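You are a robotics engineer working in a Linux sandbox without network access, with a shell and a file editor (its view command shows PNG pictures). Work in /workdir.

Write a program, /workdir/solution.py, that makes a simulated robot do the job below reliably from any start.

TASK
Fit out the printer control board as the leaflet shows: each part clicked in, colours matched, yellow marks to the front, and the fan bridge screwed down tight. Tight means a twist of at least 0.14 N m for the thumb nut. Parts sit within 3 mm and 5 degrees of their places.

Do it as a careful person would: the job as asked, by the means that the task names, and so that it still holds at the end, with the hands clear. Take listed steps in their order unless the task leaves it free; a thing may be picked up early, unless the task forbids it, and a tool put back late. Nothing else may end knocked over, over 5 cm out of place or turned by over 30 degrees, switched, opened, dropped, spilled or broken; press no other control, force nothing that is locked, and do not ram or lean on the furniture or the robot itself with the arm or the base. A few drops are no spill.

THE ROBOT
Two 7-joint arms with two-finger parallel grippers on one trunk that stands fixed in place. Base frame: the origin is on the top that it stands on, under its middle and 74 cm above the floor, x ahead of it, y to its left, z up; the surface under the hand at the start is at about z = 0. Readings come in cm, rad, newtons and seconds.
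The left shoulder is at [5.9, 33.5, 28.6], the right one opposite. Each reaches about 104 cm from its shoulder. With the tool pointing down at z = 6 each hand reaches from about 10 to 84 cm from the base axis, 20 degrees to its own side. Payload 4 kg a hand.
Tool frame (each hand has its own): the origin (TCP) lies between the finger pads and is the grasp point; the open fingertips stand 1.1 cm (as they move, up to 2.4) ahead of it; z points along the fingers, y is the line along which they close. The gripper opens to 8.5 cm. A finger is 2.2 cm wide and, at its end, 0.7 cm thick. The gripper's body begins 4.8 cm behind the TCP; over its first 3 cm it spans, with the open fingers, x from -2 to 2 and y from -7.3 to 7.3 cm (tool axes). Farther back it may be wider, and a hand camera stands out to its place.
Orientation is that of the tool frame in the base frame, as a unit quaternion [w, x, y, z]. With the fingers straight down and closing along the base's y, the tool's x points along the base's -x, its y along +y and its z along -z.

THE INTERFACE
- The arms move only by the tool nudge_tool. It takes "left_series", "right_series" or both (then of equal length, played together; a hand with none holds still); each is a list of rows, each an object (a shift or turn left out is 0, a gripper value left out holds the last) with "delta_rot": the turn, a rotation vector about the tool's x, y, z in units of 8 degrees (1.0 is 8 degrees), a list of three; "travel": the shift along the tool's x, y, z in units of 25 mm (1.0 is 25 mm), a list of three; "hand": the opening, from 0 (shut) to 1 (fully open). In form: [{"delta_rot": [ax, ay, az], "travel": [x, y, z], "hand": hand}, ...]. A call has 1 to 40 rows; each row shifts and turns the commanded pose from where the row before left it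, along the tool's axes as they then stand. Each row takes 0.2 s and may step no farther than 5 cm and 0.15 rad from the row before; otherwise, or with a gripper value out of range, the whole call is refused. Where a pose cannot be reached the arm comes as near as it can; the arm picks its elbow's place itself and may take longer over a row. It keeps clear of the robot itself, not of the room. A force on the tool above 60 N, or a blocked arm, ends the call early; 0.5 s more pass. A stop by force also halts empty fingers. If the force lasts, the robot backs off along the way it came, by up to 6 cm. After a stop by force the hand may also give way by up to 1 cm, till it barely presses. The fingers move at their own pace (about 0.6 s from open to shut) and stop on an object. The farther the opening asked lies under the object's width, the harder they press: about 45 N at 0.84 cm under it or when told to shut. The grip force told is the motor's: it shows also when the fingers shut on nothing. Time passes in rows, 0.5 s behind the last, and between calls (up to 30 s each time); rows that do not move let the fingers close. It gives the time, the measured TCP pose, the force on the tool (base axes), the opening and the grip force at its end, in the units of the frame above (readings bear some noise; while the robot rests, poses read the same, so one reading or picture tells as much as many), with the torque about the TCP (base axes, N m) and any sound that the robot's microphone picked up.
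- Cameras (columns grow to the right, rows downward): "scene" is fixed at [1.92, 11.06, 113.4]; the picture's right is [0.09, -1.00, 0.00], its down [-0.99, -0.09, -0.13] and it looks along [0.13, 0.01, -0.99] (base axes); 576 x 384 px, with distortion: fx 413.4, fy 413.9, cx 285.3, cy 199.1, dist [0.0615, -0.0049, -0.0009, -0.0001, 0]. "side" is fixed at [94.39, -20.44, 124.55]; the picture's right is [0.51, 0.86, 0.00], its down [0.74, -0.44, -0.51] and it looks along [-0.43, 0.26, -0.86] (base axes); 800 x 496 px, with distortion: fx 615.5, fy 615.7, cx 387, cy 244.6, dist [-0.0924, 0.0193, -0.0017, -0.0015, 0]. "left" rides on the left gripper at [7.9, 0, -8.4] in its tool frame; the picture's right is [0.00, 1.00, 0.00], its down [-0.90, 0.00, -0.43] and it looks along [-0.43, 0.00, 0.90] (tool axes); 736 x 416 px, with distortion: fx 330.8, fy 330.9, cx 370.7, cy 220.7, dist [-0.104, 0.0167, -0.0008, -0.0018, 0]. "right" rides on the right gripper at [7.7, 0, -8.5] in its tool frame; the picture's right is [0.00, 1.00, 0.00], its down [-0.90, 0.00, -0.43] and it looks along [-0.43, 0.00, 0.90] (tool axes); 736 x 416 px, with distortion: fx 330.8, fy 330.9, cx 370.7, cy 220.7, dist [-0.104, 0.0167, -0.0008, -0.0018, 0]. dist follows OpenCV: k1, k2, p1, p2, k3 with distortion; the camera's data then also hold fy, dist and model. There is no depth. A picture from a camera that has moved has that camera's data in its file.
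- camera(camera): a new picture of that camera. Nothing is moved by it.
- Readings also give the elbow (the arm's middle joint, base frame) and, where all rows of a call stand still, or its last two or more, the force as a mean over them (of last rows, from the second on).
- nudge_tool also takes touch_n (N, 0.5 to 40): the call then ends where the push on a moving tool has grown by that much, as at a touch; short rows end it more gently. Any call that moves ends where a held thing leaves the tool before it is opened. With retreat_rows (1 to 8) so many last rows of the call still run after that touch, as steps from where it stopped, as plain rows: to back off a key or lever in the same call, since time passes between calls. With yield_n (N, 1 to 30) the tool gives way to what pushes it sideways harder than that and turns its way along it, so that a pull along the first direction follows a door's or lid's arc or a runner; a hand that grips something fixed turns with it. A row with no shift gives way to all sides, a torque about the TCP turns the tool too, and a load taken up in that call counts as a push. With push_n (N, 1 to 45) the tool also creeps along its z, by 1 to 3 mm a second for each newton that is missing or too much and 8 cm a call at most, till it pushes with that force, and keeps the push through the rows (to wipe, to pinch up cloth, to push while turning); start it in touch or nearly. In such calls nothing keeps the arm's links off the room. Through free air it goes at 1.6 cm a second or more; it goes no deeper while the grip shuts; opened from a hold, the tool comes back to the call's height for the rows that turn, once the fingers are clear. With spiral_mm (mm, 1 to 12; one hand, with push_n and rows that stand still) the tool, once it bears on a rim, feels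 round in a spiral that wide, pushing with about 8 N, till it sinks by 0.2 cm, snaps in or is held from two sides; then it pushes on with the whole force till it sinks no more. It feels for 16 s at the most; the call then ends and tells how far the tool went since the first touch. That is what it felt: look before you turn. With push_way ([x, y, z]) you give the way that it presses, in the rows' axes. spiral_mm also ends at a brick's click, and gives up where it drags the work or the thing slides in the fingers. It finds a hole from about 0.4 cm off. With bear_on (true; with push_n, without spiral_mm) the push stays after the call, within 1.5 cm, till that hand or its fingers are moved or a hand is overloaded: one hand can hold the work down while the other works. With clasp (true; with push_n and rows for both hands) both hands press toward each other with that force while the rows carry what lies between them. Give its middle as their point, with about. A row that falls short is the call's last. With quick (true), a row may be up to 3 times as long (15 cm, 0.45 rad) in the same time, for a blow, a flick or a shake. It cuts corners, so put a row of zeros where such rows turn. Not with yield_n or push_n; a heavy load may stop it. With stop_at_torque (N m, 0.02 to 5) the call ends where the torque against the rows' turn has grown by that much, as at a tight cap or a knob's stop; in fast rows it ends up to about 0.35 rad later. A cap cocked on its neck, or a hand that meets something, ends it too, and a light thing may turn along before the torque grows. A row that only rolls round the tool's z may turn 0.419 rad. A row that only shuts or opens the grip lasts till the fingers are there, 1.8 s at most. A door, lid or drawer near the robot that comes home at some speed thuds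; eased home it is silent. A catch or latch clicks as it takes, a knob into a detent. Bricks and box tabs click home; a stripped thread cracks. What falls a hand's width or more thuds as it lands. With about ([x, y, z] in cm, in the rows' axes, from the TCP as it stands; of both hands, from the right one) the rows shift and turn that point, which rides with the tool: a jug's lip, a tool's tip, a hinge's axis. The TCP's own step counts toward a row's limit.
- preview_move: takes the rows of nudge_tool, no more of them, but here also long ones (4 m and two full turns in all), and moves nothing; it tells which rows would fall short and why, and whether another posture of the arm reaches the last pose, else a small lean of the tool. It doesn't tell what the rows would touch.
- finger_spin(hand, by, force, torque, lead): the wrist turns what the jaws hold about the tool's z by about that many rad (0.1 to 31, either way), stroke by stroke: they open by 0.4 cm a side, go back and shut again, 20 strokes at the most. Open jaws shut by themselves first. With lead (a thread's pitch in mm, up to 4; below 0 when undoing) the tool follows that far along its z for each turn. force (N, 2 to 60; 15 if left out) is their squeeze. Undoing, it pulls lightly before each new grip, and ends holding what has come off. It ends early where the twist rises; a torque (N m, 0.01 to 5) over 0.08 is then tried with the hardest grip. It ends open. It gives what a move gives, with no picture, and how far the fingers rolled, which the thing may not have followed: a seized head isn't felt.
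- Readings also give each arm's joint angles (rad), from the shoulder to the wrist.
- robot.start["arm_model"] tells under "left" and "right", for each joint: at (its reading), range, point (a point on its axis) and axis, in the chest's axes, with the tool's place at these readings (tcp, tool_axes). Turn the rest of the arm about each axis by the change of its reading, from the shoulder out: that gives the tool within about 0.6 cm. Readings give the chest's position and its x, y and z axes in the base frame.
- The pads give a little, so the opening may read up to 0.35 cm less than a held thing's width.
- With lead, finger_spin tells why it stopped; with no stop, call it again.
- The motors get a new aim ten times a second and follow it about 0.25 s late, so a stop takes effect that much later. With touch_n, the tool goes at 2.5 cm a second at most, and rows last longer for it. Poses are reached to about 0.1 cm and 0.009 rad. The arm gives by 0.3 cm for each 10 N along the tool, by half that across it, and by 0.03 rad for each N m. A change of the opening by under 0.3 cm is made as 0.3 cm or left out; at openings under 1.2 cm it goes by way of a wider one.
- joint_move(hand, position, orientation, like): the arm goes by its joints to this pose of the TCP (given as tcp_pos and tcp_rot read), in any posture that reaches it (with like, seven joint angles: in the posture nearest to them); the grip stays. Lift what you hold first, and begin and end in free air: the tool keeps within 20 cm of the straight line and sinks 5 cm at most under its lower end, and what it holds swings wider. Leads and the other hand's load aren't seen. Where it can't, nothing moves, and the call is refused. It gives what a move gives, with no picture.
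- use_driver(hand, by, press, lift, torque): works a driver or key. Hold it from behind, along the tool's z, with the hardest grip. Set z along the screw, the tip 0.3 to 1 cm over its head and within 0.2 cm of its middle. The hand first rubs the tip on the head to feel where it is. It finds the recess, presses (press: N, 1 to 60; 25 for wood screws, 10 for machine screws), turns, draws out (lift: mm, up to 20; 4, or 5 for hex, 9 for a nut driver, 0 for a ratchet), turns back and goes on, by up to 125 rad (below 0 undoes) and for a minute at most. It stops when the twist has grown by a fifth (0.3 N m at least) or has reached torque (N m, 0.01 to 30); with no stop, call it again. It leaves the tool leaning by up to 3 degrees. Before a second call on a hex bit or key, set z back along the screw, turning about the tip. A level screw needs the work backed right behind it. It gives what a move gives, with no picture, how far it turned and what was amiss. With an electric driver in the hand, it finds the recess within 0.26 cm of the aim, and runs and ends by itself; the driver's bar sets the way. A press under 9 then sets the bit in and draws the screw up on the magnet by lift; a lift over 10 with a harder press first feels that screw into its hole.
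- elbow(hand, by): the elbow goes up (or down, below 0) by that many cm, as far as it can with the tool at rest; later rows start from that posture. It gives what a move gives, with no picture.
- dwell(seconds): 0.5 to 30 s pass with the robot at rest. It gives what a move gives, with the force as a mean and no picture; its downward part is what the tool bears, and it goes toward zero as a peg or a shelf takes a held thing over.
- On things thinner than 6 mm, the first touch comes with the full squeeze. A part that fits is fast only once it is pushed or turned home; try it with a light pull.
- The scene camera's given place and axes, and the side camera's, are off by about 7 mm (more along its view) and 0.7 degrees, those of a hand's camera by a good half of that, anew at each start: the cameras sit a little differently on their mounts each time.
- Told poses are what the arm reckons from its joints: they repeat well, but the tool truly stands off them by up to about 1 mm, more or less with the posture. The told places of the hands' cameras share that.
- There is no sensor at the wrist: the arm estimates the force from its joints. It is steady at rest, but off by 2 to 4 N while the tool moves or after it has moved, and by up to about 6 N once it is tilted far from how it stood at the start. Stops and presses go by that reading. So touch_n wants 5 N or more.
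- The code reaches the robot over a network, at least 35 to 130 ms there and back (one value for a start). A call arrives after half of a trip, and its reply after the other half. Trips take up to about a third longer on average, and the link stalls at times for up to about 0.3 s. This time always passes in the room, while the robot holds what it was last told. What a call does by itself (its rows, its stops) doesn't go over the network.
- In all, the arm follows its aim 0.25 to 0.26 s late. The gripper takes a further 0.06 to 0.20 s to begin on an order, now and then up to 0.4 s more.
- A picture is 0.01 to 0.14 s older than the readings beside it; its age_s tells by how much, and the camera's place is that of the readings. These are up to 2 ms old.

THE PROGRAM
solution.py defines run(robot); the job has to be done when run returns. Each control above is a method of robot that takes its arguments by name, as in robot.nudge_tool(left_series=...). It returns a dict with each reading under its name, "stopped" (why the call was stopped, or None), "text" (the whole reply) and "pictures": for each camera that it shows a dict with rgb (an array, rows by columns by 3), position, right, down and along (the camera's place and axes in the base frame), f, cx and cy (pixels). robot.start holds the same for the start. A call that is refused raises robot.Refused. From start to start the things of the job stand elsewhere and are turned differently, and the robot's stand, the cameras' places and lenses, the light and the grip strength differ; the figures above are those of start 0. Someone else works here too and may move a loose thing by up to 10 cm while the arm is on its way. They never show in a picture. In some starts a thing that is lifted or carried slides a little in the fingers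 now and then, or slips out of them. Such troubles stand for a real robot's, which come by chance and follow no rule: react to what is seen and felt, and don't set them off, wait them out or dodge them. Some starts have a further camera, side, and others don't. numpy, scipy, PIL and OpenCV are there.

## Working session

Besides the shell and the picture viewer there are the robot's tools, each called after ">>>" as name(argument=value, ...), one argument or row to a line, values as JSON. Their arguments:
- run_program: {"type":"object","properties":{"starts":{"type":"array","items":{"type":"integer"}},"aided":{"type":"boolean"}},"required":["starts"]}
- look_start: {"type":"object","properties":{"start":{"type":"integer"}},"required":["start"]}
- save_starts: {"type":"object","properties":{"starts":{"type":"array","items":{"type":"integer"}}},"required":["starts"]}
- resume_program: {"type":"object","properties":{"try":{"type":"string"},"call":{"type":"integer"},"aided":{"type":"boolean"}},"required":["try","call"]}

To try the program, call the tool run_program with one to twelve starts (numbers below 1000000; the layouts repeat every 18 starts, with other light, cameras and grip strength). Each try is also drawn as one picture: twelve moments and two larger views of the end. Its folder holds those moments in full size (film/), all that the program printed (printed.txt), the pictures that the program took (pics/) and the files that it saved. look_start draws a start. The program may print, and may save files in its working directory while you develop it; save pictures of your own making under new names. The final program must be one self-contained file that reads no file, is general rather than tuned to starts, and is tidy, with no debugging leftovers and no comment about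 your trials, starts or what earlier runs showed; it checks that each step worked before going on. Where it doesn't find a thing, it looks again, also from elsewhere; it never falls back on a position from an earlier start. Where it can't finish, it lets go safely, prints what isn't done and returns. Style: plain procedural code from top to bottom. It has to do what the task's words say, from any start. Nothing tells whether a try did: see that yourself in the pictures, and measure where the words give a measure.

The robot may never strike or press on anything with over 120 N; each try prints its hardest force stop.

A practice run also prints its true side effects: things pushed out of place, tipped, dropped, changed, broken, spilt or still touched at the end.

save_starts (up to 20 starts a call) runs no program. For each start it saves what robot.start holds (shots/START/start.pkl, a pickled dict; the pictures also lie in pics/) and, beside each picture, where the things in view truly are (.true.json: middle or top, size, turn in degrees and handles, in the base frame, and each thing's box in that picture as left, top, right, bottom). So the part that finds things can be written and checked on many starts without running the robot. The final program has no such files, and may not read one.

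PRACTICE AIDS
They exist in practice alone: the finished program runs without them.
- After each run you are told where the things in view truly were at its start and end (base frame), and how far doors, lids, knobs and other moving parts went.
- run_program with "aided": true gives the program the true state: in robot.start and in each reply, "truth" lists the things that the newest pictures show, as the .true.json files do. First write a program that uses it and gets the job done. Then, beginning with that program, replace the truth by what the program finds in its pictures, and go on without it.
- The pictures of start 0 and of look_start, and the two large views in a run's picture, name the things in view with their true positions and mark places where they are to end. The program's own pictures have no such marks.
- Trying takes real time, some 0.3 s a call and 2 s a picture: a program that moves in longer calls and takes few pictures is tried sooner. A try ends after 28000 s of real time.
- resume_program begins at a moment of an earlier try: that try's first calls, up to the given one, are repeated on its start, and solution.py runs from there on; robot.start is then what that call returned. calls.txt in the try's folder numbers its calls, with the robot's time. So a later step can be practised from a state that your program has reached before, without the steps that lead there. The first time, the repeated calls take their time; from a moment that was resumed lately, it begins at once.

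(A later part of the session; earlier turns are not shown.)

View /workdir/runs/026_start145/film.png

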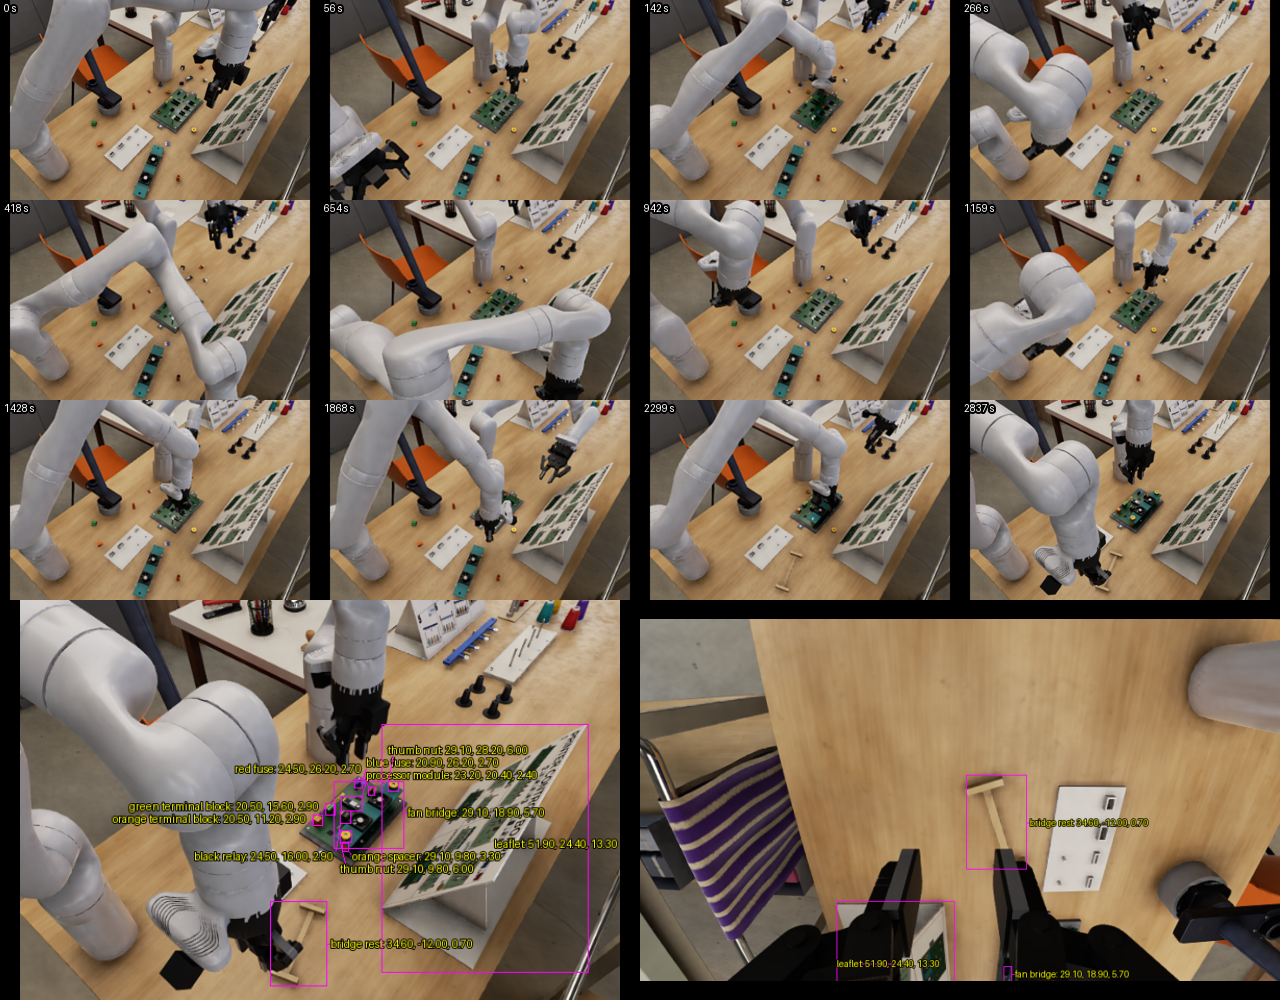

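```bash
cd /workdir/dev; wc -l src/*.py; cat src/00_head.py src/19_table.py src/21_models.py src/22_parts.py
```

```text
    12 src/00_head.py
    31 src/05_dbg.py
   124 src/10_geometry.py
    26 src/19_table.py
    49 src/20_paints.py
    45 src/21_models.py
    54 src/22_parts.py
    55 src/30_camera.py
   130 src/31_edges.py
    98 src/32_regions.py
   151 src/33_find.py
   132 src/34_locate.py
   126 src/35_scene.py
   175 src/40_arm.py
   292 src/41_moves.py
    41 src/42_cell.py
   168 src/50_look.py
   378 src/60_grips.py
   222 src/70_handle.py
   251 src/80_fit.py
    25 src/90_run.py
  2585 total
"""Fit out the printer control board with two arms and their hand cameras.

Lengths are in cm, angles in rad, and poses are 4 x 4 matrices in the base frame unless their
name says otherwise. A part's own z points up and its yellow mark to -y once it is fitted.
"""
import itertools
from types import SimpleNamespace as Record

import cv2
import numpy as np
from scipy.spatial import ConvexHull
from scipy.spatial.transform import Rotation


# ---------------------------------------------------------------- what things look like

# Each paint in four tones from shade to glare: red, green, blue and its two spreads in hue (per cent).
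PAINTS = {
    "wood": ((98, 74, 45, 3, 6), (130, 101, 65, 3, 5), (174, 140, 95, 3, 3), (197, 168, 120, 3, 3)),
    "black": ((2, 1, 1, 16, 6), (12, 10, 8, 16, 16), (31, 27, 25, 10, 15), (72, 66, 61, 9, 21)),
    "white": ((94, 89, 80, 5, 5), (140, 137, 128, 5, 5), (208, 211, 207, 5, 5), (230, 238, 239, 5, 5)),
    "metal": ((75, 72, 68, 7, 10), (113, 113, 112, 5, 5), (186, 186, 184, 5, 5), (247, 262, 277, 5, 5)),
    "grey": ((49, 47, 44, 5, 5), (62, 62, 60, 5, 5), (83, 84, 85, 5, 5), (119, 119, 119, 5, 5)),
    "board": ((4, 41, 11, 15, 7), (10, 58, 22, 17, 7), (32, 77, 41, 14, 7), (164, 188, 174, 6, 5)),
    "yellow": ((76, 49, 8, 8, 31), (117, 86, 24, 5, 26), (222, 198, 70, 5, 11), (248, 224, 92, 5, 6)),
    "brass": ((73, 40, 3, 9, 28), (104, 71, 15, 9, 22), (177, 135, 43, 5, 10), (261, 242, 112, 5, 11)),
    "red": ((41, 3, 2, 21, 11), (83, 16, 12, 34, 16), (145, 41, 39, 19, 7), (202, 104, 101, 15, 7)),
    "blue": ((5, 8, 30, 18, 19), (18, 28, 63, 31, 27), (45, 68, 131, 15, 12), (92, 111, 172, 6, 7)),
    "purple": ((14, 4, 16, 13, 20), (37, 17, 47, 11, 29), (77, 49, 110, 8, 17), (117, 93, 140, 5, 9)),
    "green": ((9, 32, 4, 36, 18), (21, 63, 22, 33, 9), (49, 119, 56, 11, 6), (71, 142, 78, 7, 5)),
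    "orange": ((80, 23, 3, 9, 15), (116, 43, 9, 6, 13), (169, 80, 33, 5, 15), (215, 124, 67, 5, 6)),
    "teal": ((27, 82, 81, 23, 5), (34, 99, 99, 18, 5), (50, 120, 118, 10, 5), (68, 138, 136, 7, 5)),
    "navy": ((11, 11, 17, 9, 14), (19, 20, 28, 5, 15), (38, 37, 45, 6, 12), (79, 78, 85, 5, 20)),
    "pale": ((72, 49, 21, 3, 6), (111, 87, 54, 3, 6), (185, 159, 111, 3, 3), (211, 189, 139, 3, 3)),
    "paper": ((71, 68, 56, 8, 6), (112, 105, 92, 6, 5), (175, 164, 148, 5, 5), (194, 189, 178, 5, 5)),
    "hole": ((6, 0, 0, 19, 5), (17, 3, 1, 33, 11), (41, 9, 1, 37, 25), (63, 55, 51, 17, 20)),
    "pins": ((29, 13, 2, 15, 17), (56, 36, 13, 6, 25), (118, 88, 42, 5, 18), (218, 190, 107, 5, 9)),
}


BOARD_HEIGHT = 1.6
SOCKET_TOP = 0.82
STUD_TOP = 4.75
DRIVER_PLACES = {"purple": -5.7, "red": -1.9, "blue": 1.9, "white": 5.7}


def board_shape():
    solids = [box("board", 0, 0, -0.16, 0, 21, 13), box("vague", 0, 0, -0.95, -0.16, 20, 12),
              box("grey", 0, 0, -BOARD_HEIGHT, -0.95, 23, 14.6), box("vague", 0, 0, -BOARD_HEIGHT, -0.952, 27.4, 2.4),
              box("yellow", -1.4, -5.95, 0, 0.004, 4.6, 0.8),
              box("vague", 3.4, -4.8, 0, 1.0, 2.3, 1.06), box("vague", 7.8, -4.8, 0, 1.002, 1.52, 0.8),
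              box("orange", 7.8, -4.8, 0, 1.0, 1.78, 1.06)]
    for colour, x in DRIVER_PLACES.items():
        solids += [box("black", x + side * 0.64, 3.8, 0, SOCKET_TOP, 0.48, 2.27) for side in (-1, 1)]
        solids += [box("white" if colour == "white" else "vague", x, 1.9, 0, 0.004, 2.0, 1.1),
                   rod("black", x, 5.8, 0, 0.71, 0.55), rod("white", x, 5.8, 0.71, 0.72, 0.55)]
    for side in (-1, 1):
        solids += [box("black", -1.4 + side * 0.762, -2.2, 0, SOCKET_TOP, 0.49, 4.03),
                   box("black", 3.0 + side * 0.505, -0.8, 0, SOCKET_TOP, 0.56, 1.48),
                   box("black", -7.2, -2.6 + side * 1.8, 0, SOCKET_TOP, 2.0, 0.65),
                   box("vague", -9.2, -2.6 + side * 1.8, 0, 0.004, 2.0, 1.1),
                   rod("vague", side * 9.2, 3.8, 0, STUD_TOP, 0.5), rod("vague", side * 12.7, 0, -0.95, -0.65, 0.95)]
    solids += [box("black", x, y, 0, 0.1, width, depth) for x, y, width, depth in (
        (-4.4, 0.2, 0.6, 0.5), (-4.4, -2.2, 0.8, 1.4), (6.2, 0.4, 1.0, 0.4), (7.8, -1.2, 1.2, 1.2))]
    return shape(solids)


def holder_shape():
    solids = [box("white", 0, 0, 0, 0.58, 19, 10)] + [rod("white", x, 2.6, 0.58, 1.8, 0.5) for x in (-7.15, -2.38)]
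    for x, width, depth, height in ((-7.15, 2.2, 0.82, 1.25), (-2.38, 2.2, 0.82, 1.25),
                                    (2.4, 2.58, 1.36, 1.46), (7.12, 2.0, 1.36, 1.46)):
        solids += [box("white", x, -2.6, 0.58, height, width, depth),
                   box("grey", x, -2.6, 0.58, height + 0.003, width - 0.42, depth - 0.42)]
    return shape(solids)


BOARD, HOLDER = board_shape(), holder_shape()
TABLE = shape([box("wood", 0, 0, -5, 0, 900, 900)])
REST = shape([box("pale", 0, 0, 0, 0.4, 13, 1.1)] + [box("pale", x, 0, 0, 1.38, 1, 5.2) for x in (-7, 7)])
LEAFLET = shape([box("paper", 0, 0.2, 0, 29, 42, 0.4)])
LEAFLET_FOOT = shape([box("paper", 0, 9.65, 0, 0.5, 42, 19.3)] +
                     [box("paper", 0, 10.5 + 0.3 * z, z, z + 4, 34, 15 - 0.6 * z) for z in (0, 4, 8, 12)])
LEAFLET_LEAN = pose(turn(-29.4 * DEG * X), (0, 0, 0.6))


def driver_shape(paint):
    solids = [box(paint, 0, 0, 0.25, 0.41, 1.52, 2.04), box(paint, 0, 0.25, 0.41, 1.7, 0.92, 1.2),
              box("yellow", 0, -0.84, 0.41, 0.43, 1.0, 0.3)]
    for x in (-0.635, 0.635):
        solids += [box("black", x, 0, 0, 0.25, 0.25, 2.04), box("pins", x, 0, -0.6, 0, 0.07, 1.85)]
    if paint == "white":
        solids.append(box("vague", 0, 0, 0.245, 0.25, 1.02, 1.9))
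    return shape(solids)


def relay_shape():
    return shape([box("black", 0, 0, 0, 1.6, 1.58, 1.99), box("yellow", 0, -0.78, 1.6, 1.62, 1.4, 0.3),
                  box("vague", 0, 0.15, 1.6, 1.61, 1.3, 1.0)] +
                 [box("metal", x, 0, -0.63, 0, 0.06, 1.0) for x in (-0.505, 0.505)])


def processor_shape():
    solids = [box("navy", 0, 0, 0.25, 0.41, 1.8, 4.4), box("yellow", 0, -2.0, 0.41, 0.43, 1.2, 0.3)]
    for y, top, width, depth in ((0.6, 0.68, 1.18, 1.53), (1.92, 0.68, 0.7, 0.65)):
        solids += [box("navy", 0, y, 0.41, top - 0.01, width, depth), box("metal", 0, y, top - 0.01, top, width, depth)]
    for x in (-0.762, 0.762):
        solids += [box("black", x, 0, 0, 0.25, 0.25, 3.81), box("pins", x, 0, -0.62, 0, 0.07, 3.63),
                   box("vague", x, 0, 0.41, 0.45, 0.16, 3.7)]
    return shape(solids)


def fuse_shape(paint):
    return shape([box(paint, 0, 0, 0, 1.12, 1.85, 0.38), box(paint, 0, 0, 1.12, 1.3, 1.91, 0.51)] +
                 [box("metal", x, 0, -0.64, 0, 0.5, 0.07) for x in (-0.46, 0.46)])


def terminal_shape(paint, width):
    return shape([box(paint, 0, 0, 0, 1.39, width, 1.4), box(paint, 0, 0, -0.81, 0, width - 0.18, 0.6),
                  box("yellow", 0, -0.52, 1.39, 1.41, width - 0.2, 0.27),
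                  box("vague", 0, 0.1, 1.39, 1.4, width - 0.25, 0.35)])


def spacer_shape():
    return shape([rod("orange", 0, 0, 0, 3.4, 1.3), rod("hole", 0, 0, -0.003, 3.403, 0.65)])


def nut_shape():
    return shape([rod("brass", 0, 0, 0.4, 1.3, 2.15), rod("brass", 0, 0, 0, 0.4, 1.16),
                  rod("hole", 0, 0, -0.003, 1.303, 0.63)])


def bridge_shape():
    solids = [box("teal", 0, 0, 0, 0.4, 20.6, 4.4)]
    for side in (-1, 1):
        solids += [box("black", side * 3.8, 0, 0.4, 1.4, 4, 4), rod("white", side * 3.8, 0, 1.4, 1.41, 1.3),
                   rod("hole", side * 9.2, 0, -0.003, 0.403, 0.74)]
    return shape(solids)
```

```bash
cd /workdir/dev; cat src/70_handle.py
```

```text
# ---------------------------------------------------------------- handling parts

def squared_up(thing, frame):
    """A ring's pose with its x level; other poses as they are."""
    if not is_ring(thing):
        return frame
    axis = frame[:3, 2]
    level = unit(np.cross(Z if abs(axis[2]) < 0.999 else Y, axis))
    rot = np.stack([level, np.cross(axis, level), axis], 1)
    return pose(rot, carry(frame, middle_of(thing)) - rot @ middle_of(thing))


def is_convincing(fit):
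    return fit is not None and min(fit.colours, fit.edges) > 0.2 and fit.colours + 2 * fit.edges > 1.7


def look_for(cell, part):
    """Find a part anew from close by, or forget its place if it is not there. Gives the hand that looked."""
    centre = centre_of(part)
    hand, views = look_at(cell, centre, (19, 25, 33))
    known, fit = known_things(cell, part), None
    if views and part.name == "fan bridge":
        fit = locate_bridge(part.thing, views, table_map(views, known), known)
    elif views:
        fit = locate_part(part.thing, views, centre, 0.7, known, part.frame)
    if fit: log("   looked", hand.name, len(views), carry(fit.frame, middle_of(part.thing)), "tilt", np.arccos(fit.frame[2, 2].clip(-1, 1)) / DEG, "colours", fit.colours, "edges", fit.edges); dump("fit", dict(what="looked", name=part.name, frame=fit.frame, n=len(views)))  #DBG
    if is_convincing(fit):
        part.frame = squared_up(part.thing, fit.frame)
    else:
        part.ruled_out += [centre] if views else []
        forget(part, centre)
    return hand


def closeups_of(thing, frame, views, known, more):
    radius = np.linalg.norm(np.subtract(*bounds(thing))) / 2 + more
    return [evidence(view, carry(frame, middle_of(thing)), radius, known) for view in views]


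def refit(thing, frame, views, closeups, known, spread, axes):
    """A fit close to a known pose."""
    return judge(thing, *fit_edges(thing, frame, views, (6, 4, 2, 2), edge_step(thing), spread, axes, known), closeups)


def moved_like(thing, frame, fit, share=1.0):
    """The shift that takes a thing's middle from a pose to that of a fit, or a share of it."""
    return pose(at=share * (carry(fit.frame, middle_of(thing)) - carry(frame, middle_of(thing))))


def grip(cell, hand, width):
    """Shut the fingers; whether they stop on something of about that width."""
    set_gap(cell, hand, 0)
    log("   grip", hand.name, hand.gap, "for", width)  #DBG
    return max(width - 0.4, 0.15) < hand.gap < width + 0.3


def let_go(cell, hand, more):
    hand.held = None
    set_gap(cell, hand, hand.gap + more)


def close_in(cell, hand, target):
    """Bring the open fingers round a part from just behind; whether they get there without meeting anything."""
    slide(cell, hand, target @ shift(z=-2.4), target @ shift(z=-1.6), step=1.2)
    if slide(cell, hand, target, step=0.3, touch_n=9)["stopped"]:
        log("   touched", (inverse(target) @ hand.tool)[:3, 3], hand.force)  #DBG
        slide(cell, hand, hand.tool @ shift(z=-0.1))
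        return is_near(hand.tool, target, 0.3, 0.05)
    settle(cell, hand, target)
    return True


def shove(cell, part):
    """Push or drag a part that cannot be gripped where it lies a little way toward the open."""
    for hand, posture, (above, start, _, end), on_top in plan_shove(cell, part):
        set_gap(cell, hand, 0)
        if go(cell, hand, posture, above, onward=[start, end]) and not rows_fall_short(cell, hand, [start, end]):
            way, met = (end - start)[:3, 3], slide(cell, hand, start, step=0.4, touch_n=9)["stopped"]
            if on_top:
                push_down(cell, hand, 6)
                slide(cell, hand, pose(at=way) @ hand.tool, step=0.5, push_n=6, push_way=(-hand.tool[2, :3]).tolist())
            elif not met:
                slide(cell, hand, end, step=0.5, touch_n=10)
            moved = max((hand.tool - start)[:3, 3] @ unit(way) - (0 if on_top else 0.5), 0)
            part.frame, part.failed_grips = pose(at=moved * unit(way)) @ part.frame, []
            log("   shoved to", centre_of(part), on_top)  #DBG
            slide(cell, hand, shift(z=3) @ hand.tool @ shift(z=-0.5), step=1.0)
            return


def pick_up(cell, part):
    """Look at a part, grip it and lift it."""
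    looker = look_for(cell, part)
    if part.frame is None:
        return
    for hand, posture, tool, width, opening in plan_pick(cell, part, looker):
        target = part.frame @ tool
        part.failed_grips.append(tool)
        set_gap(cell, hand, opening)
        if go(cell, hand, posture, target @ shift(z=-3), onward=[target]) and not rows_fall_short(cell, hand, [target]):
            break
    else:
        log("   NO PICK")  #DBG
        shove(cell, part)
        return
    views, known = [take_view(cell, hand)], known_things(cell, part)
    fit = refit(part.thing, part.frame, views, closeups_of(part.thing, part.frame, views, known, 0.8), known,
                [0.3, 0.3, 0.005, 0.003, 0.003, 0.05], np.eye(3))
    log("   before grip", (fit.frame - part.frame)[:3, 3], fit.colours, fit.edges); dump("fit", dict(what="before", name=part.name, frame=fit.frame, n=1))  #DBG
    target = moved_like(part.thing, part.frame, fit) @ target
    if fit.colours < 2 and not is_convincing(fit):
        return
    if close_in(cell, hand, target) and grip(cell, hand, width):
        hand.held, part.in_hand = part, inverse(hand.tool) @ target @ inverse(tool)
        part.in_hand[1, 3], part.misses = inverse(tool)[1, 3], 0 if abs(hand.gap - width) < 0.22 else 4
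        if is_on_stud(part, part.frame, seats(cell, part)[0]):
            return
        lift = entry_height(part) + 1.5 if np.linalg.norm((seats(cell, part)[0] - part.frame)[:2, 3]) < 1 else 0
        slide(cell, hand, shift(z=1.2) @ hand.tool, shift(z=max(lift, 4)) @ hand.tool, step=0.7)
        see_in_hand(cell, hand)
    else:
        set_gap(cell, hand, max(opening, hand.gap + 0.5))
        slide(cell, hand, target @ shift(z=-3))


def locate_held(thing, tool, in_hand, views, known, turns, slack):
    """The best fit of a held thing, which may have slid between the pads or be turned in one of the given ways.

    The slack is how far the views' cameras may be off from the hand that holds it."""
    middle = middle_of(thing)
    closeups = closeups_of(thing, tool @ in_hand, views, known, 1.5)
    for closeup in closeups:
        closeup.gain = np.maximum(closeup.gain, 0.6 * closeup.gain[:, [BLACK]])
    usual = surface_of(thing)[2].sum(1).mean() * sum(c.weight * c.share for c in closeups) + 1e-6

    def charge(frames):
        apart = np.linalg.norm(carry(frames, middle[None])[:, 0] - carry(in_hand, middle), axis=1)
        return 0.4 * apart ** 2 + 2 * angle_between(frames[:, :3, :3], in_hand[:3, :3]) ** 2

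    slid = climb(lambda frames: region_score(thing, tool @ frames, closeups)[0] / usual - charge(frames),
                 np.tile(in_hand, (4, 1, 1)), middle, [0.3, 0, 0.3, 0, 0.2, 0], 1)[0][:1]
    guesses = [(in_hand, 0.02, 0.01, 0.7), (slid[0], 0.1, 0.05, -charge(slid)[0])]
    guesses += [(in_hand @ pose(rot), 0.02, 0.01, 0.0) for rot in turns]
    fits = []
    for guess, depth, pitch, bonus in guesses:
        spread = np.array([0.15, 0.02, depth, 0.005, pitch, 0.005]) + slack * np.repeat([1, 0.04], 3)
        fits.append(refit(thing, tool @ guess, views, closeups, known, spread, tool[:3, :3]))
        fits[-1].value += bonus
    fit = max(fits, key=lambda f: f.value)
    change = inverse(tool) @ fit.frame @ inverse(in_hand)  #DBG
    log("   offered" if slack else "   in hand", carry(inverse(tool) @ fit.frame, middle) - carry(in_hand, middle), turn_vector(change[:3, :3]) / DEG, "colours", fit.colours, "edges", fit.edges, np.array([f.value for f in fits]))  #DBG
    return fit


def see_in_hand(cell, hand):
    """Take a view and find in it how the held part sits between the fingers."""
    part, view = hand.held, take_view(cell, hand)
    fit = locate_held(part.thing, hand.tool, part.in_hand, [view], known_things(cell), [], 0.0)
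    dump("fit", dict(what="held", name=part.name, frame=fit.frame, prior=part.in_hand, n=1))  #DBG
    if fit.colours > 0.3 and fit.edges > 0.3:
        part.in_hand = inverse(hand.tool) @ fit.frame


def hand_over(cell, giver):
    """Pass a part to the other hand, which takes it by its top. False if there is no way to do so."""
    part, taker = giver.held, other_of(cell, giver)
    for frame, tool, width, giving, taking in plan_hand_over(cell, giver):
        if go(cell, giver, giving, frame @ inverse(part.in_hand)):
            set_gap(cell, taker, width + 2.5)
            if go(cell, taker, taking, frame @ tool @ WATCHING, onward=[frame @ tool], may_shoo=False):
                break
    else:
        return False
    views, frame = [take_view(cell, taker)], giver.tool @ part.in_hand
    slide(cell, taker, frame @ tool @ shift(z=-2.8))
    views.append(take_view(cell, taker))
    fit = locate_held(part.thing, giver.tool, part.in_hand, views, known_things(cell),
                      yaws(4)[1:] if len(part.turns) == 1 else [], 0.25)
    dump("fit", dict(what="offered", name=part.name, frame=fit.frame, prior=part.in_hand, n=2))  #DBG
    if not is_like(part.thing, fit.frame, frame, 0.45, 0.12):
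        part.in_hand, part.misses = inverse(giver.tool) @ fit.frame, part.misses + 1
        slide(cell, taker, taker.tool @ shift(z=-4))
        return True
    target = moved_like(part.thing, frame, fit, 0.55) @ frame @ tool
    set_gap(cell, taker, width + 1.2)
    if close_in(cell, taker, target) and grip(cell, taker, width):
        let_go(cell, giver, max(np.ptp(corners_of(part.thing) @ part.in_hand[1, :3]) - giver.gap, 0) + 1.2)
        taker.held, part.in_hand = part, inverse(taker.tool) @ target @ inverse(tool)
        part.in_hand[1, 3] = inverse(tool)[1, 3]
        slide(cell, giver, giver.tool @ shift(z=-5), step=1.0)
        see_in_hand(cell, taker)
    else:
        part.misses += 2
        set_gap(cell, taker, max(width, taker.gap) + 1.2)
        slide(cell, taker, target @ shift(z=-6))
    return True


def set_down(cell, hand):
    """Put the held part on a free spot of the table, as nearly upright as the grip allows."""
    part, things = hand.held, obstacles(cell)
    tool, balls, options = inverse(part.in_hand), hand_balls(hand.gap + 0.9), []
    spots = open_spots(cell, 0.0, 5)
    for way in resting_ways(part.thing):
        rots = yaws(8) @ turn_onto(way, -Z)
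        if tool[:3, 2] @ way > np.cos(58 * DEG):
            frames = pose(rots, spots[:, None] + (corners_of(part.thing) @ way).max() * Z).reshape(-1, 4, 4)
            sunk = max(0.0, 0.1 - hand_clearance(frames[:1] @ tool, np.array([hand.gap]), [])[0])
            targets = shift(z=sunk) @ frames @ tool
            free = room_clearance(things, carry(targets, balls[:, :3]), balls[:, 3], False) > 1
            upright = abs(way[2]) if is_reversible(part.thing) else -way[2]
            options.append((hand, shift(z=3) @ targets[free], 4 * (1 - upright) + 30 * sunk))
    if go_to_best(cell, [option for option in options if len(option[1])])[0]:
        slide(cell, hand, shift(z=-3.1) @ hand.tool, step=0.3, touch_n=7)
    else:
        slide(cell, hand, shift(z=-hand.tool[2, 3]) @ hand.tool, step=0.4, touch_n=7)
    part.frame, part.failed_grips, part.set_downs = hand.tool @ part.in_hand, [], part.set_downs + 1
    log("   set down", centre_of(part))  #DBG
    let_go(cell, hand, 1.2)
    slide(cell, hand, hand.tool @ shift(z=-4), step=1.0)
```

```bash
cd /workdir/dev; cat src/22_parts.py src/80_fit.py src/90_run.py
```

```text
def driver_shape(paint):
    solids = [box(paint, 0, 0, 0.25, 0.41, 1.52, 2.04), box(paint, 0, 0.25, 0.41, 1.7, 0.92, 1.2),
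              box("yellow", 0, -0.84, 0.41, 0.43, 1.0, 0.3)]
    for x in (-0.635, 0.635):
        solids += [box("black", x, 0, 0, 0.25, 0.25, 2.04), box("pins", x, 0, -0.6, 0, 0.07, 1.85)]
    if paint == "white":
        solids.append(box("vague", 0, 0, 0.245, 0.25, 1.02, 1.9))
    return shape(solids)


def relay_shape():
    return shape([box("black", 0, 0, 0, 1.6, 1.58, 1.99), box("yellow", 0, -0.78, 1.6, 1.62, 1.4, 0.3),
                  box("vague", 0, 0.15, 1.6, 1.61, 1.3, 1.0)] +
                 [box("metal", x, 0, -0.63, 0, 0.06, 1.0) for x in (-0.505, 0.505)])


def processor_shape():
    solids = [box("navy", 0, 0, 0.25, 0.41, 1.8, 4.4), box("yellow", 0, -2.0, 0.41, 0.43, 1.2, 0.3)]
    for y, top, width, depth in ((0.6, 0.68, 1.18, 1.53), (1.92, 0.68, 0.7, 0.65)):
        solids += [box("navy", 0, y, 0.41, top - 0.01, width, depth), box("metal", 0, y, top - 0.01, top, width, depth)]
    for x in (-0.762, 0.762):
        solids += [box("black", x, 0, 0, 0.25, 0.25, 3.81), box("pins", x, 0, -0.62, 0, 0.07, 3.63),
                   box("vague", x, 0, 0.41, 0.45, 0.16, 3.7)]
    return shape(solids)


def fuse_shape(paint):
    return shape([box(paint, 0, 0, 0, 1.12, 1.85, 0.38), box(paint, 0, 0, 1.12, 1.3, 1.91, 0.51)] +
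                 [box("metal", x, 0, -0.64, 0, 0.5, 0.07) for x in (-0.46, 0.46)])


def terminal_shape(paint, width):
    return shape([box(paint, 0, 0, 0, 1.39, width, 1.4), box(paint, 0, 0, -0.81, 0, width - 0.18, 0.6),
                  box("yellow", 0, -0.52, 1.39, 1.41, width - 0.2, 0.27),
                  box("vague", 0, 0.1, 1.39, 1.4, width - 0.25, 0.35)])


def spacer_shape():
    return shape([rod("orange", 0, 0, 0, 3.4, 1.3), rod("hole", 0, 0, -0.003, 3.403, 0.65)])


def nut_shape():
    return shape([rod("brass", 0, 0, 0.4, 1.3, 2.15), rod("brass", 0, 0, 0, 0.4, 1.16),
                  rod("hole", 0, 0, -0.003, 1.303, 0.63)])


def bridge_shape():
    solids = [box("teal", 0, 0, 0, 0.4, 20.6, 4.4)]
    for side in (-1, 1):
        solids += [box("black", side * 3.8, 0, 0.4, 1.4, 4, 4), rod("white", side * 3.8, 0, 1.4, 1.41, 1.3),
                   rod("hole", side * 9.2, 0, -0.003, 0.403, 0.74)]
    return shape(solids)


# ---------------------------------------------------------------- fitting parts

THREAD = 0.55  # how far a nut is screwed down from where it meets the thread
PITCH = 1.0  # mm
FULL_TURN = 38.0  # about the turn that takes a nut all the way down
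TIGHT = 0.2  # N m, with a margin over the 0.14 that is asked


def ways_to_seat(cell, hand):
    return seat_postures(cell, hand, hand.held, inverse(hand.held.in_hand)[None], np.array([hand.gap]), 0)


def carry_to_seat(cell, hand):
    """Bring the held part above its place. Gives the seat's pose on the board, or None."""
    ways, above = ways_to_seat(cell, hand), shift(z=entry_height(hand.held) + HOVER)
    for k in np.argsort(effort(cell, hand, ways.joints) - 4 * ways.room)[:5]:
        goal = ways.seat[k] @ inverse(hand.held.in_hand)
        if go(cell, hand, ways.joints[k], above @ goal, onward=[goal]) and not rows_fall_short(cell, hand, [goal]):
            return inverse(cell.board) @ ways.seat[k]
    return None


def see_board(cell, hand):
    """The board's pose as a new view from the hand has it, which takes out the arm's own small error there."""
    view = take_view(cell, hand)
    known = [(p.thing, p.frame) for p in cell.parts if p.fitted]
    known += [(hand.held.thing, view.tool @ hand.held.in_hand)] if hand.held else []
    frame, matches = fit_edges(BOARD, cell.board, [view], (5, 3, 2), 0.3, (0.3, 0.3, 0.01, 1e-4, 1e-4, 0.01), known=known)
    log("   board seen", (inverse(cell.board) @ frame)[:3, 3], turn_vector((inverse(cell.board) @ frame)[:3, :3]) / DEG, edge_agreement(matches, frame))  #DBG
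    return frame if edge_agreement(matches, frame) > 0.3 else cell.board


def push_down(cell, hand, force, **options):
    """Push straight down with a force for a second or so. Gives how far the tool has sunk."""
    before = hand.tool[2, 3]
    play(cell, hand, [{}] * 5, push_n=force, push_way=(-hand.tool[2, :3]).tolist(), **options)
    log("      push", force, options, "sank", before - hand.tool[2, 3], hand.force)  #DBG
    return before - hand.tool[2, 3]


def bare_spot(cell, hand, seat):
    """The nearest pose, turned like the seat, in which the held part stands on the bare board; or None."""
    part, things = hand.held, obstacles(cell)
    places = np.stack(np.meshgrid(np.arange(-104, 105) / 10, np.arange(-64, 65) / 10, [0.0]), -1)[:, :, 0]
    columns = carry(cell.board, places.reshape(-1, 1, 3) + np.outer([0.05, 1.15], Z))
    bare = (room_clearance(things, columns, np.zeros(2), False, 0.1) > 0.01).reshape(places.shape[:2])
    footprint = np.ones(2 * np.round(10 * bounds(part.thing)[1][1::-1] + 3).astype(int) + 1)
    margin = cv2.distanceTransform(cv2.erode(bare.astype(np.uint8), footprint, borderValue=0), cv2.DIST_L2, 3) / 10
    frames = pose(seat[:3, :3], carry(cell.board, places[margin > 0] + entry_height(part) * Z))
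    costs = np.linalg.norm((frames - seat)[:, :3, 3], axis=1) - 10 * np.minimum(margin[margin > 0], 0.35)
    frames = frames[best_of_each(np.round(frames[:, :2, 3]), -costs)]
    tools = frames @ inverse(part.in_hand)
    free = np.flatnonzero(hand_clearance(tools, np.full(len(tools), hand.gap), things) > 0.15)
    return next((frames[k] for k in free[:6] if not rows_fall_short(cell, hand, tools[k, None])), None)


def gauge(cell, hand, seat):
    """Touch the bare board with the held part, to feel how far it stands out of the fingers.

    The hand's camera has told on which line of sight the part is; the touch tells where on that line.
    False if the part cannot be sitting in the fingers as it seemed to."""
    part, spot = hand.held, bare_spot(cell, hand, seat)
    if spot is None:
        log("   no gauge spot")  #DBG
        return True
    start, touch = hand.tool, spot @ inverse(part.in_hand)
    over = [pose(tool[:3, :3], [*tool[:2, 3], touch[2, 3] + STUD_TOP + 0.6]) for tool in (start, touch)]
    slide(cell, hand, *over, shift(z=1.0) @ touch, shift(z=0.4) @ touch)
    push_down(cell, hand, 8)
    sight = carry(hand.tool @ part.in_hand, bounds(part.thing)[1][2] / 2 * Z) - carry(hand.tool, hand.camera[:3, 3])
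    shorter = touch[2, 3] - hand.tool[2, 3]
    log("   gauge", shorter, "at", carry(inverse(cell.board), spot[:3, 3]))  #DBG
    part.in_hand = pose(at=shorter * sight @ hand.tool[:3, :3] / sight[2]) @ part.in_hand
    slide(cell, hand, *over[::-1], shift(z=max(-shorter, 0)) @ start)
    return abs(shorter) < 0.55


def press_home(cell, hand, part, seat, clicks):
    """Press on the middle of a part that stands in its socket, with the shut fingertips, till it has clicked in."""
    target = pose(upright(hand.tool), carry(seat, (bounds(part.thing)[1][2] + finger_tip(0)) * Z))
    slide(cell, hand, shift(z=entry_height(part) + 1.0) @ target)
    set_gap(cell, hand, 0)
    slide(cell, hand, shift(z=-0.2) @ target, step=0.3, touch_n=8)
    for force in (20, 30, 40):
        push_down(cell, hand, force)
        if cell.clicks > clicks:
            break
    log("   pressed", (hand.tool - target)[:3, 3], hand.force, cell.clicks - clicks)  #DBG
    slide(cell, hand, shift(z=4) @ target)


def click_in(cell, hand, part, seat):
    """Push a held part into its socket, feeling round for it if it bears on the rim, and press it home."""
    clicks, goal = cell.clicks, seat @ inverse(part.in_hand)
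    in_slot = goal[2, 3] + entry_height(part) - 0.09
    stands_alone = "driver" in part.name or "processor" in part.name
    push_down(cell, hand, 7)
    if hand.tool[2, 3] > in_slot:
        push_down(cell, hand, 13, spiral_mm=2.5)
    for force in (13, 19) if stands_alone else (13, 19, 26, 33):
        if cell.clicks == clicks and hand.tool[2, 3] < in_slot:
            push_down(cell, hand, force)
    moved = (hand.tool - goal)[:3, 3]
    log("   sunk to", inverse(cell.board)[:3, :3] @ moved, "of", entry_height(part), "clicks", cell.clicks - clicks)  #DBG
    if cell.clicks > clicks or (stands_alone and moved[2] < 0.25 and np.linalg.norm(moved[:2]) < 0.3):
        let_go(cell, hand, 0.9)
        slide(cell, hand, shift(z=3) @ hand.tool, step=1.0)
        press_home(cell, hand, part, seat, clicks)
        part.fitted = cell.clicks > clicks


def slip_on(cell, hand, part, seat):
    """Let a held spacer or the bridge down over the studs, feeling round for them if it bears on their tops."""
    goal = seat @ inverse(part.in_hand)
    slide(cell, hand, shift(z=-0.5) @ goal, step=0.4, touch_n=6)
    log("      touch at", (hand.tool - goal)[:3, 3])  #DBG
    if hand.tool[2, 3] - goal[2, 3] > 0.25:
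        push_down(cell, hand, 10, spiral_mm=4)
    log("   sunk to", inverse(cell.board)[:3, :3] @ (hand.tool - goal)[:3, 3], "of", entry_height(part))  #DBG
    height = hand.tool[2, 3] - goal[2, 3]
    if height < 0.6:
        let_go(cell, hand, 0.9)
        slide(cell, hand, shift(z=entry_height(part) + 1) @ hand.tool, step=1.0)
        part.fitted = is_in_place(cell, hand, part, seat, abs(height) < 0.25)


def is_in_place(cell, hand, part, seat, felt):
    """Whether a new view from the hand shows the part at its seat; less will do where it has been felt there."""
    views, known = [take_view(cell, hand)], known_things(cell, part)
    fit = refit(part.thing, seat, views, closeups_of(part.thing, seat, views, known, 0.8), known,
                [0.3, 0.3, 0.02, 0.01, 0.01, 0.02], np.eye(3))
    log("   in place", (fit.frame - seat)[:3, 3], "colours", fit.colours, "edges", fit.edges, felt); dump("fit", dict(what="placed", name=part.name, frame=fit.frame, n=1))  #DBG
    if felt:
        return fit.colours > 0 or fit.edges > 0.5
    return is_convincing(fit) and is_like(part.thing, fit.frame, seat, 0.4, 0.1)


def roll_room(hand):
    """How far the wrist can still turn the tool about its z."""
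    if hand.axes[6] @ hand.home[:3, 2] > 0:
        return hand.limits[1, 6] - hand.joints[6]
    return hand.joints[6] - hand.limits[0, 6]


def tighten(cell, hand):
    """Turn a nut till its twist rises to that of a tight one twice running. Gives the turn up to each such rise."""
    rolled, rises, running = 0.0, [], 0
    for _ in range(10):
        angle = 1.5 if running or (rises and rolled > 0.8 * FULL_TURN) else 4 * np.pi
        squeeze = min(20 + 10 * (len(rises) - running), 40)
        reply = note_readings(cell, cell.robot.finger_spin(
            hand=hand.name, by=angle, force=squeeze, torque=TIGHT, lead=PITCH))
        rolled += reply.get("fingers rolled", 0.0)
        running = running + 1 if "torque asked" in str(reply["stopped"]) else 0
        rises += [rolled] if running else []
        if running == 2 or rolled > 1.3 * FULL_TURN:
            break
    return rises


def is_on_stud(part, frame, seat):
    """Whether a part is a nut that sits on its stud in this pose; from there it cannot simply be lifted."""
    offset = (frame - seat)[:3, 3]
    return is_nut(part) and frame[2, 2] > 0.95 and np.linalg.norm(offset[:2]) < 0.6 and offset[2] < THREAD + 0.55


def screw_down(cell, hand, part, seat):
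    """Take a held nut that sits on its stud anew from straight above, and turn it till it is tight."""
    centred = pose(upright(hand.tool), carry(hand.tool @ part.in_hand, (0.45 + finger_tip(hand.gap)) * Z))
    let_go(cell, hand, 0.9)
    slide(cell, hand, centred, centred @ pose(turn(min(roll_room(hand) - 1.5, 0) * Z)), step=0.5)
    rises = []
    if grip(cell, hand, 2 * bounds(part.thing)[1][0]):
        play(cell, hand, [{"delta_rot": [0, 0, 1]}] * 7, push_n=5)
        rises = tighten(cell, hand)
    set_gap(cell, hand, 3.2)
    slide(cell, hand, shift(z=3) @ hand.tool, step=1.0)
    part.fitted = bool(rises) and (rises[-1] > 0.7 * FULL_TURN or is_in_place(cell, hand, part, seat, False))
    part.frame, part.failed_grips = seat, []


def screw_on(cell, hand, part, seat):
    """Set a held nut on its stud, feeling round for the stud if it bears on its top, and screw it down."""
    goal = seat @ inverse(part.in_hand)
    slide(cell, hand, shift(z=0.2) @ goal, step=0.2, touch_n=6)
    push_down(cell, hand, 7)
    if hand.tool[2, 3] - goal[2, 3] > THREAD + 0.15:
        push_down(cell, hand, 8, spiral_mm=3)
    log("   sunk to", inverse(cell.board)[:3, :3] @ (hand.tool - goal)[:3, 3], "of", entry_height(part))  #DBG
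    if hand.tool[2, 3] - goal[2, 3] < THREAD + 0.25 and is_on_stud(part, hand.tool @ part.in_hand, seat):
        screw_down(cell, hand, part, seat)


def aim_aside(part):
    """A small shift across the part's slots, which is a different one at each try."""
    lowest = part.thing.half[(part.thing.middle - part.thing.half)[:, 2].argmin()]
    return pose(at=(0, 0, 0.13, -0.13)[part.tries % 4] * (X if lowest[0] < lowest[1] else Y))


def put_in(cell, hand):
    """Set the held part into its place and make it fast. If it doesn't go in, lift it off and look at it again."""
    part = hand.held
    place = carry_to_seat(cell, hand)
    seat = None if place is None else see_board(cell, hand) @ place
    if seat is None or not (on_studs(part) or gauge(cell, hand, seat)):
        part.misses += 4
        return
    above = shift(z=entry_height(part) + 0.3) @ seat @ aim_aside(part) @ inverse(part.in_hand)
    part.tries, part.misses = part.tries + 1, part.misses + 2
    if not slide(cell, hand, shift(z=0.5) @ above, above, step=0.3, touch_n=8)["stopped"]:
        settle(cell, hand, above)
    (screw_on if is_nut(part) else slip_on if on_studs(part) else click_in)(cell, hand, part, seat)
    if hand.held is None:
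        part.frame = cell.board @ place
    else:
        slide(cell, hand, shift(z=1.2) @ above, step=0.5)
        go_to_best(cell, [(hand, pose(hand.tool[:3, :3], open_spots(cell, 6.0, 4)), 0)])
        see_in_hand(cell, hand)


def fit_part(cell, part):
    """Take the next step that a part needs, whatever has become of it, till it is fitted."""
    log("====", part.name); cell.tag = part.name  #DBG
    searches = 0
    for step in range(36):
        hand = next((h for h in cell.hands if h.held is part), None)
        cell.setbacks = max(step - 2, 0)
        try:
            if hand is None and part.frame is None:
                searches += 1
                if searches > 6:
                    break
                search_for(cell, part)
            elif hand is None:
                pick_up(cell, part)
            elif is_on_stud(part, hand.tool @ part.in_hand, seats(cell, part)[0]):
                screw_down(cell, hand, part, seats(cell, part)[0])
            elif part.misses > 3:
                set_down(cell, hand)
            elif len(ways_to_seat(cell, hand).grip):
                put_in(cell, hand)
            elif not hand_over(cell, hand):
                set_down(cell, hand)
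        except (Slipped, cell.robot.Refused) as trouble:
            log("   SLIPPED", repr(trouble))  #DBG
            continue
        if part.fitted:
            break
    return part.fitted


# ---------------------------------------------------------------- the job

def stand_clear(cell):
    """Put down whatever is still held and lift both hands well away from the work."""
    for hand in cell.hands:
        try:
            if hand.held is not None:
                set_down(cell, hand)
        except Slipped:
            pass
        spots = np.array([hand.tool[:3, 3] * [1, 1, 0] + [0, hand.side * y, 30] for y in (0, 10, 20)])
        go_to_best(cell, [(hand, pose(upright(hand.tool), spots), 0)])


def run(robot):
    cell = make_cell(robot)
    if study_table(cell):
        for part in cell.parts:
            if not fit_part(cell, part):
                break
    stand_clear(cell)
    undone = [part.name for part in cell.parts if not part.fitted]
    print("Not fitted: " + ", ".join(undone) if undone else "All parts are fitted and both nuts are tight.")
```

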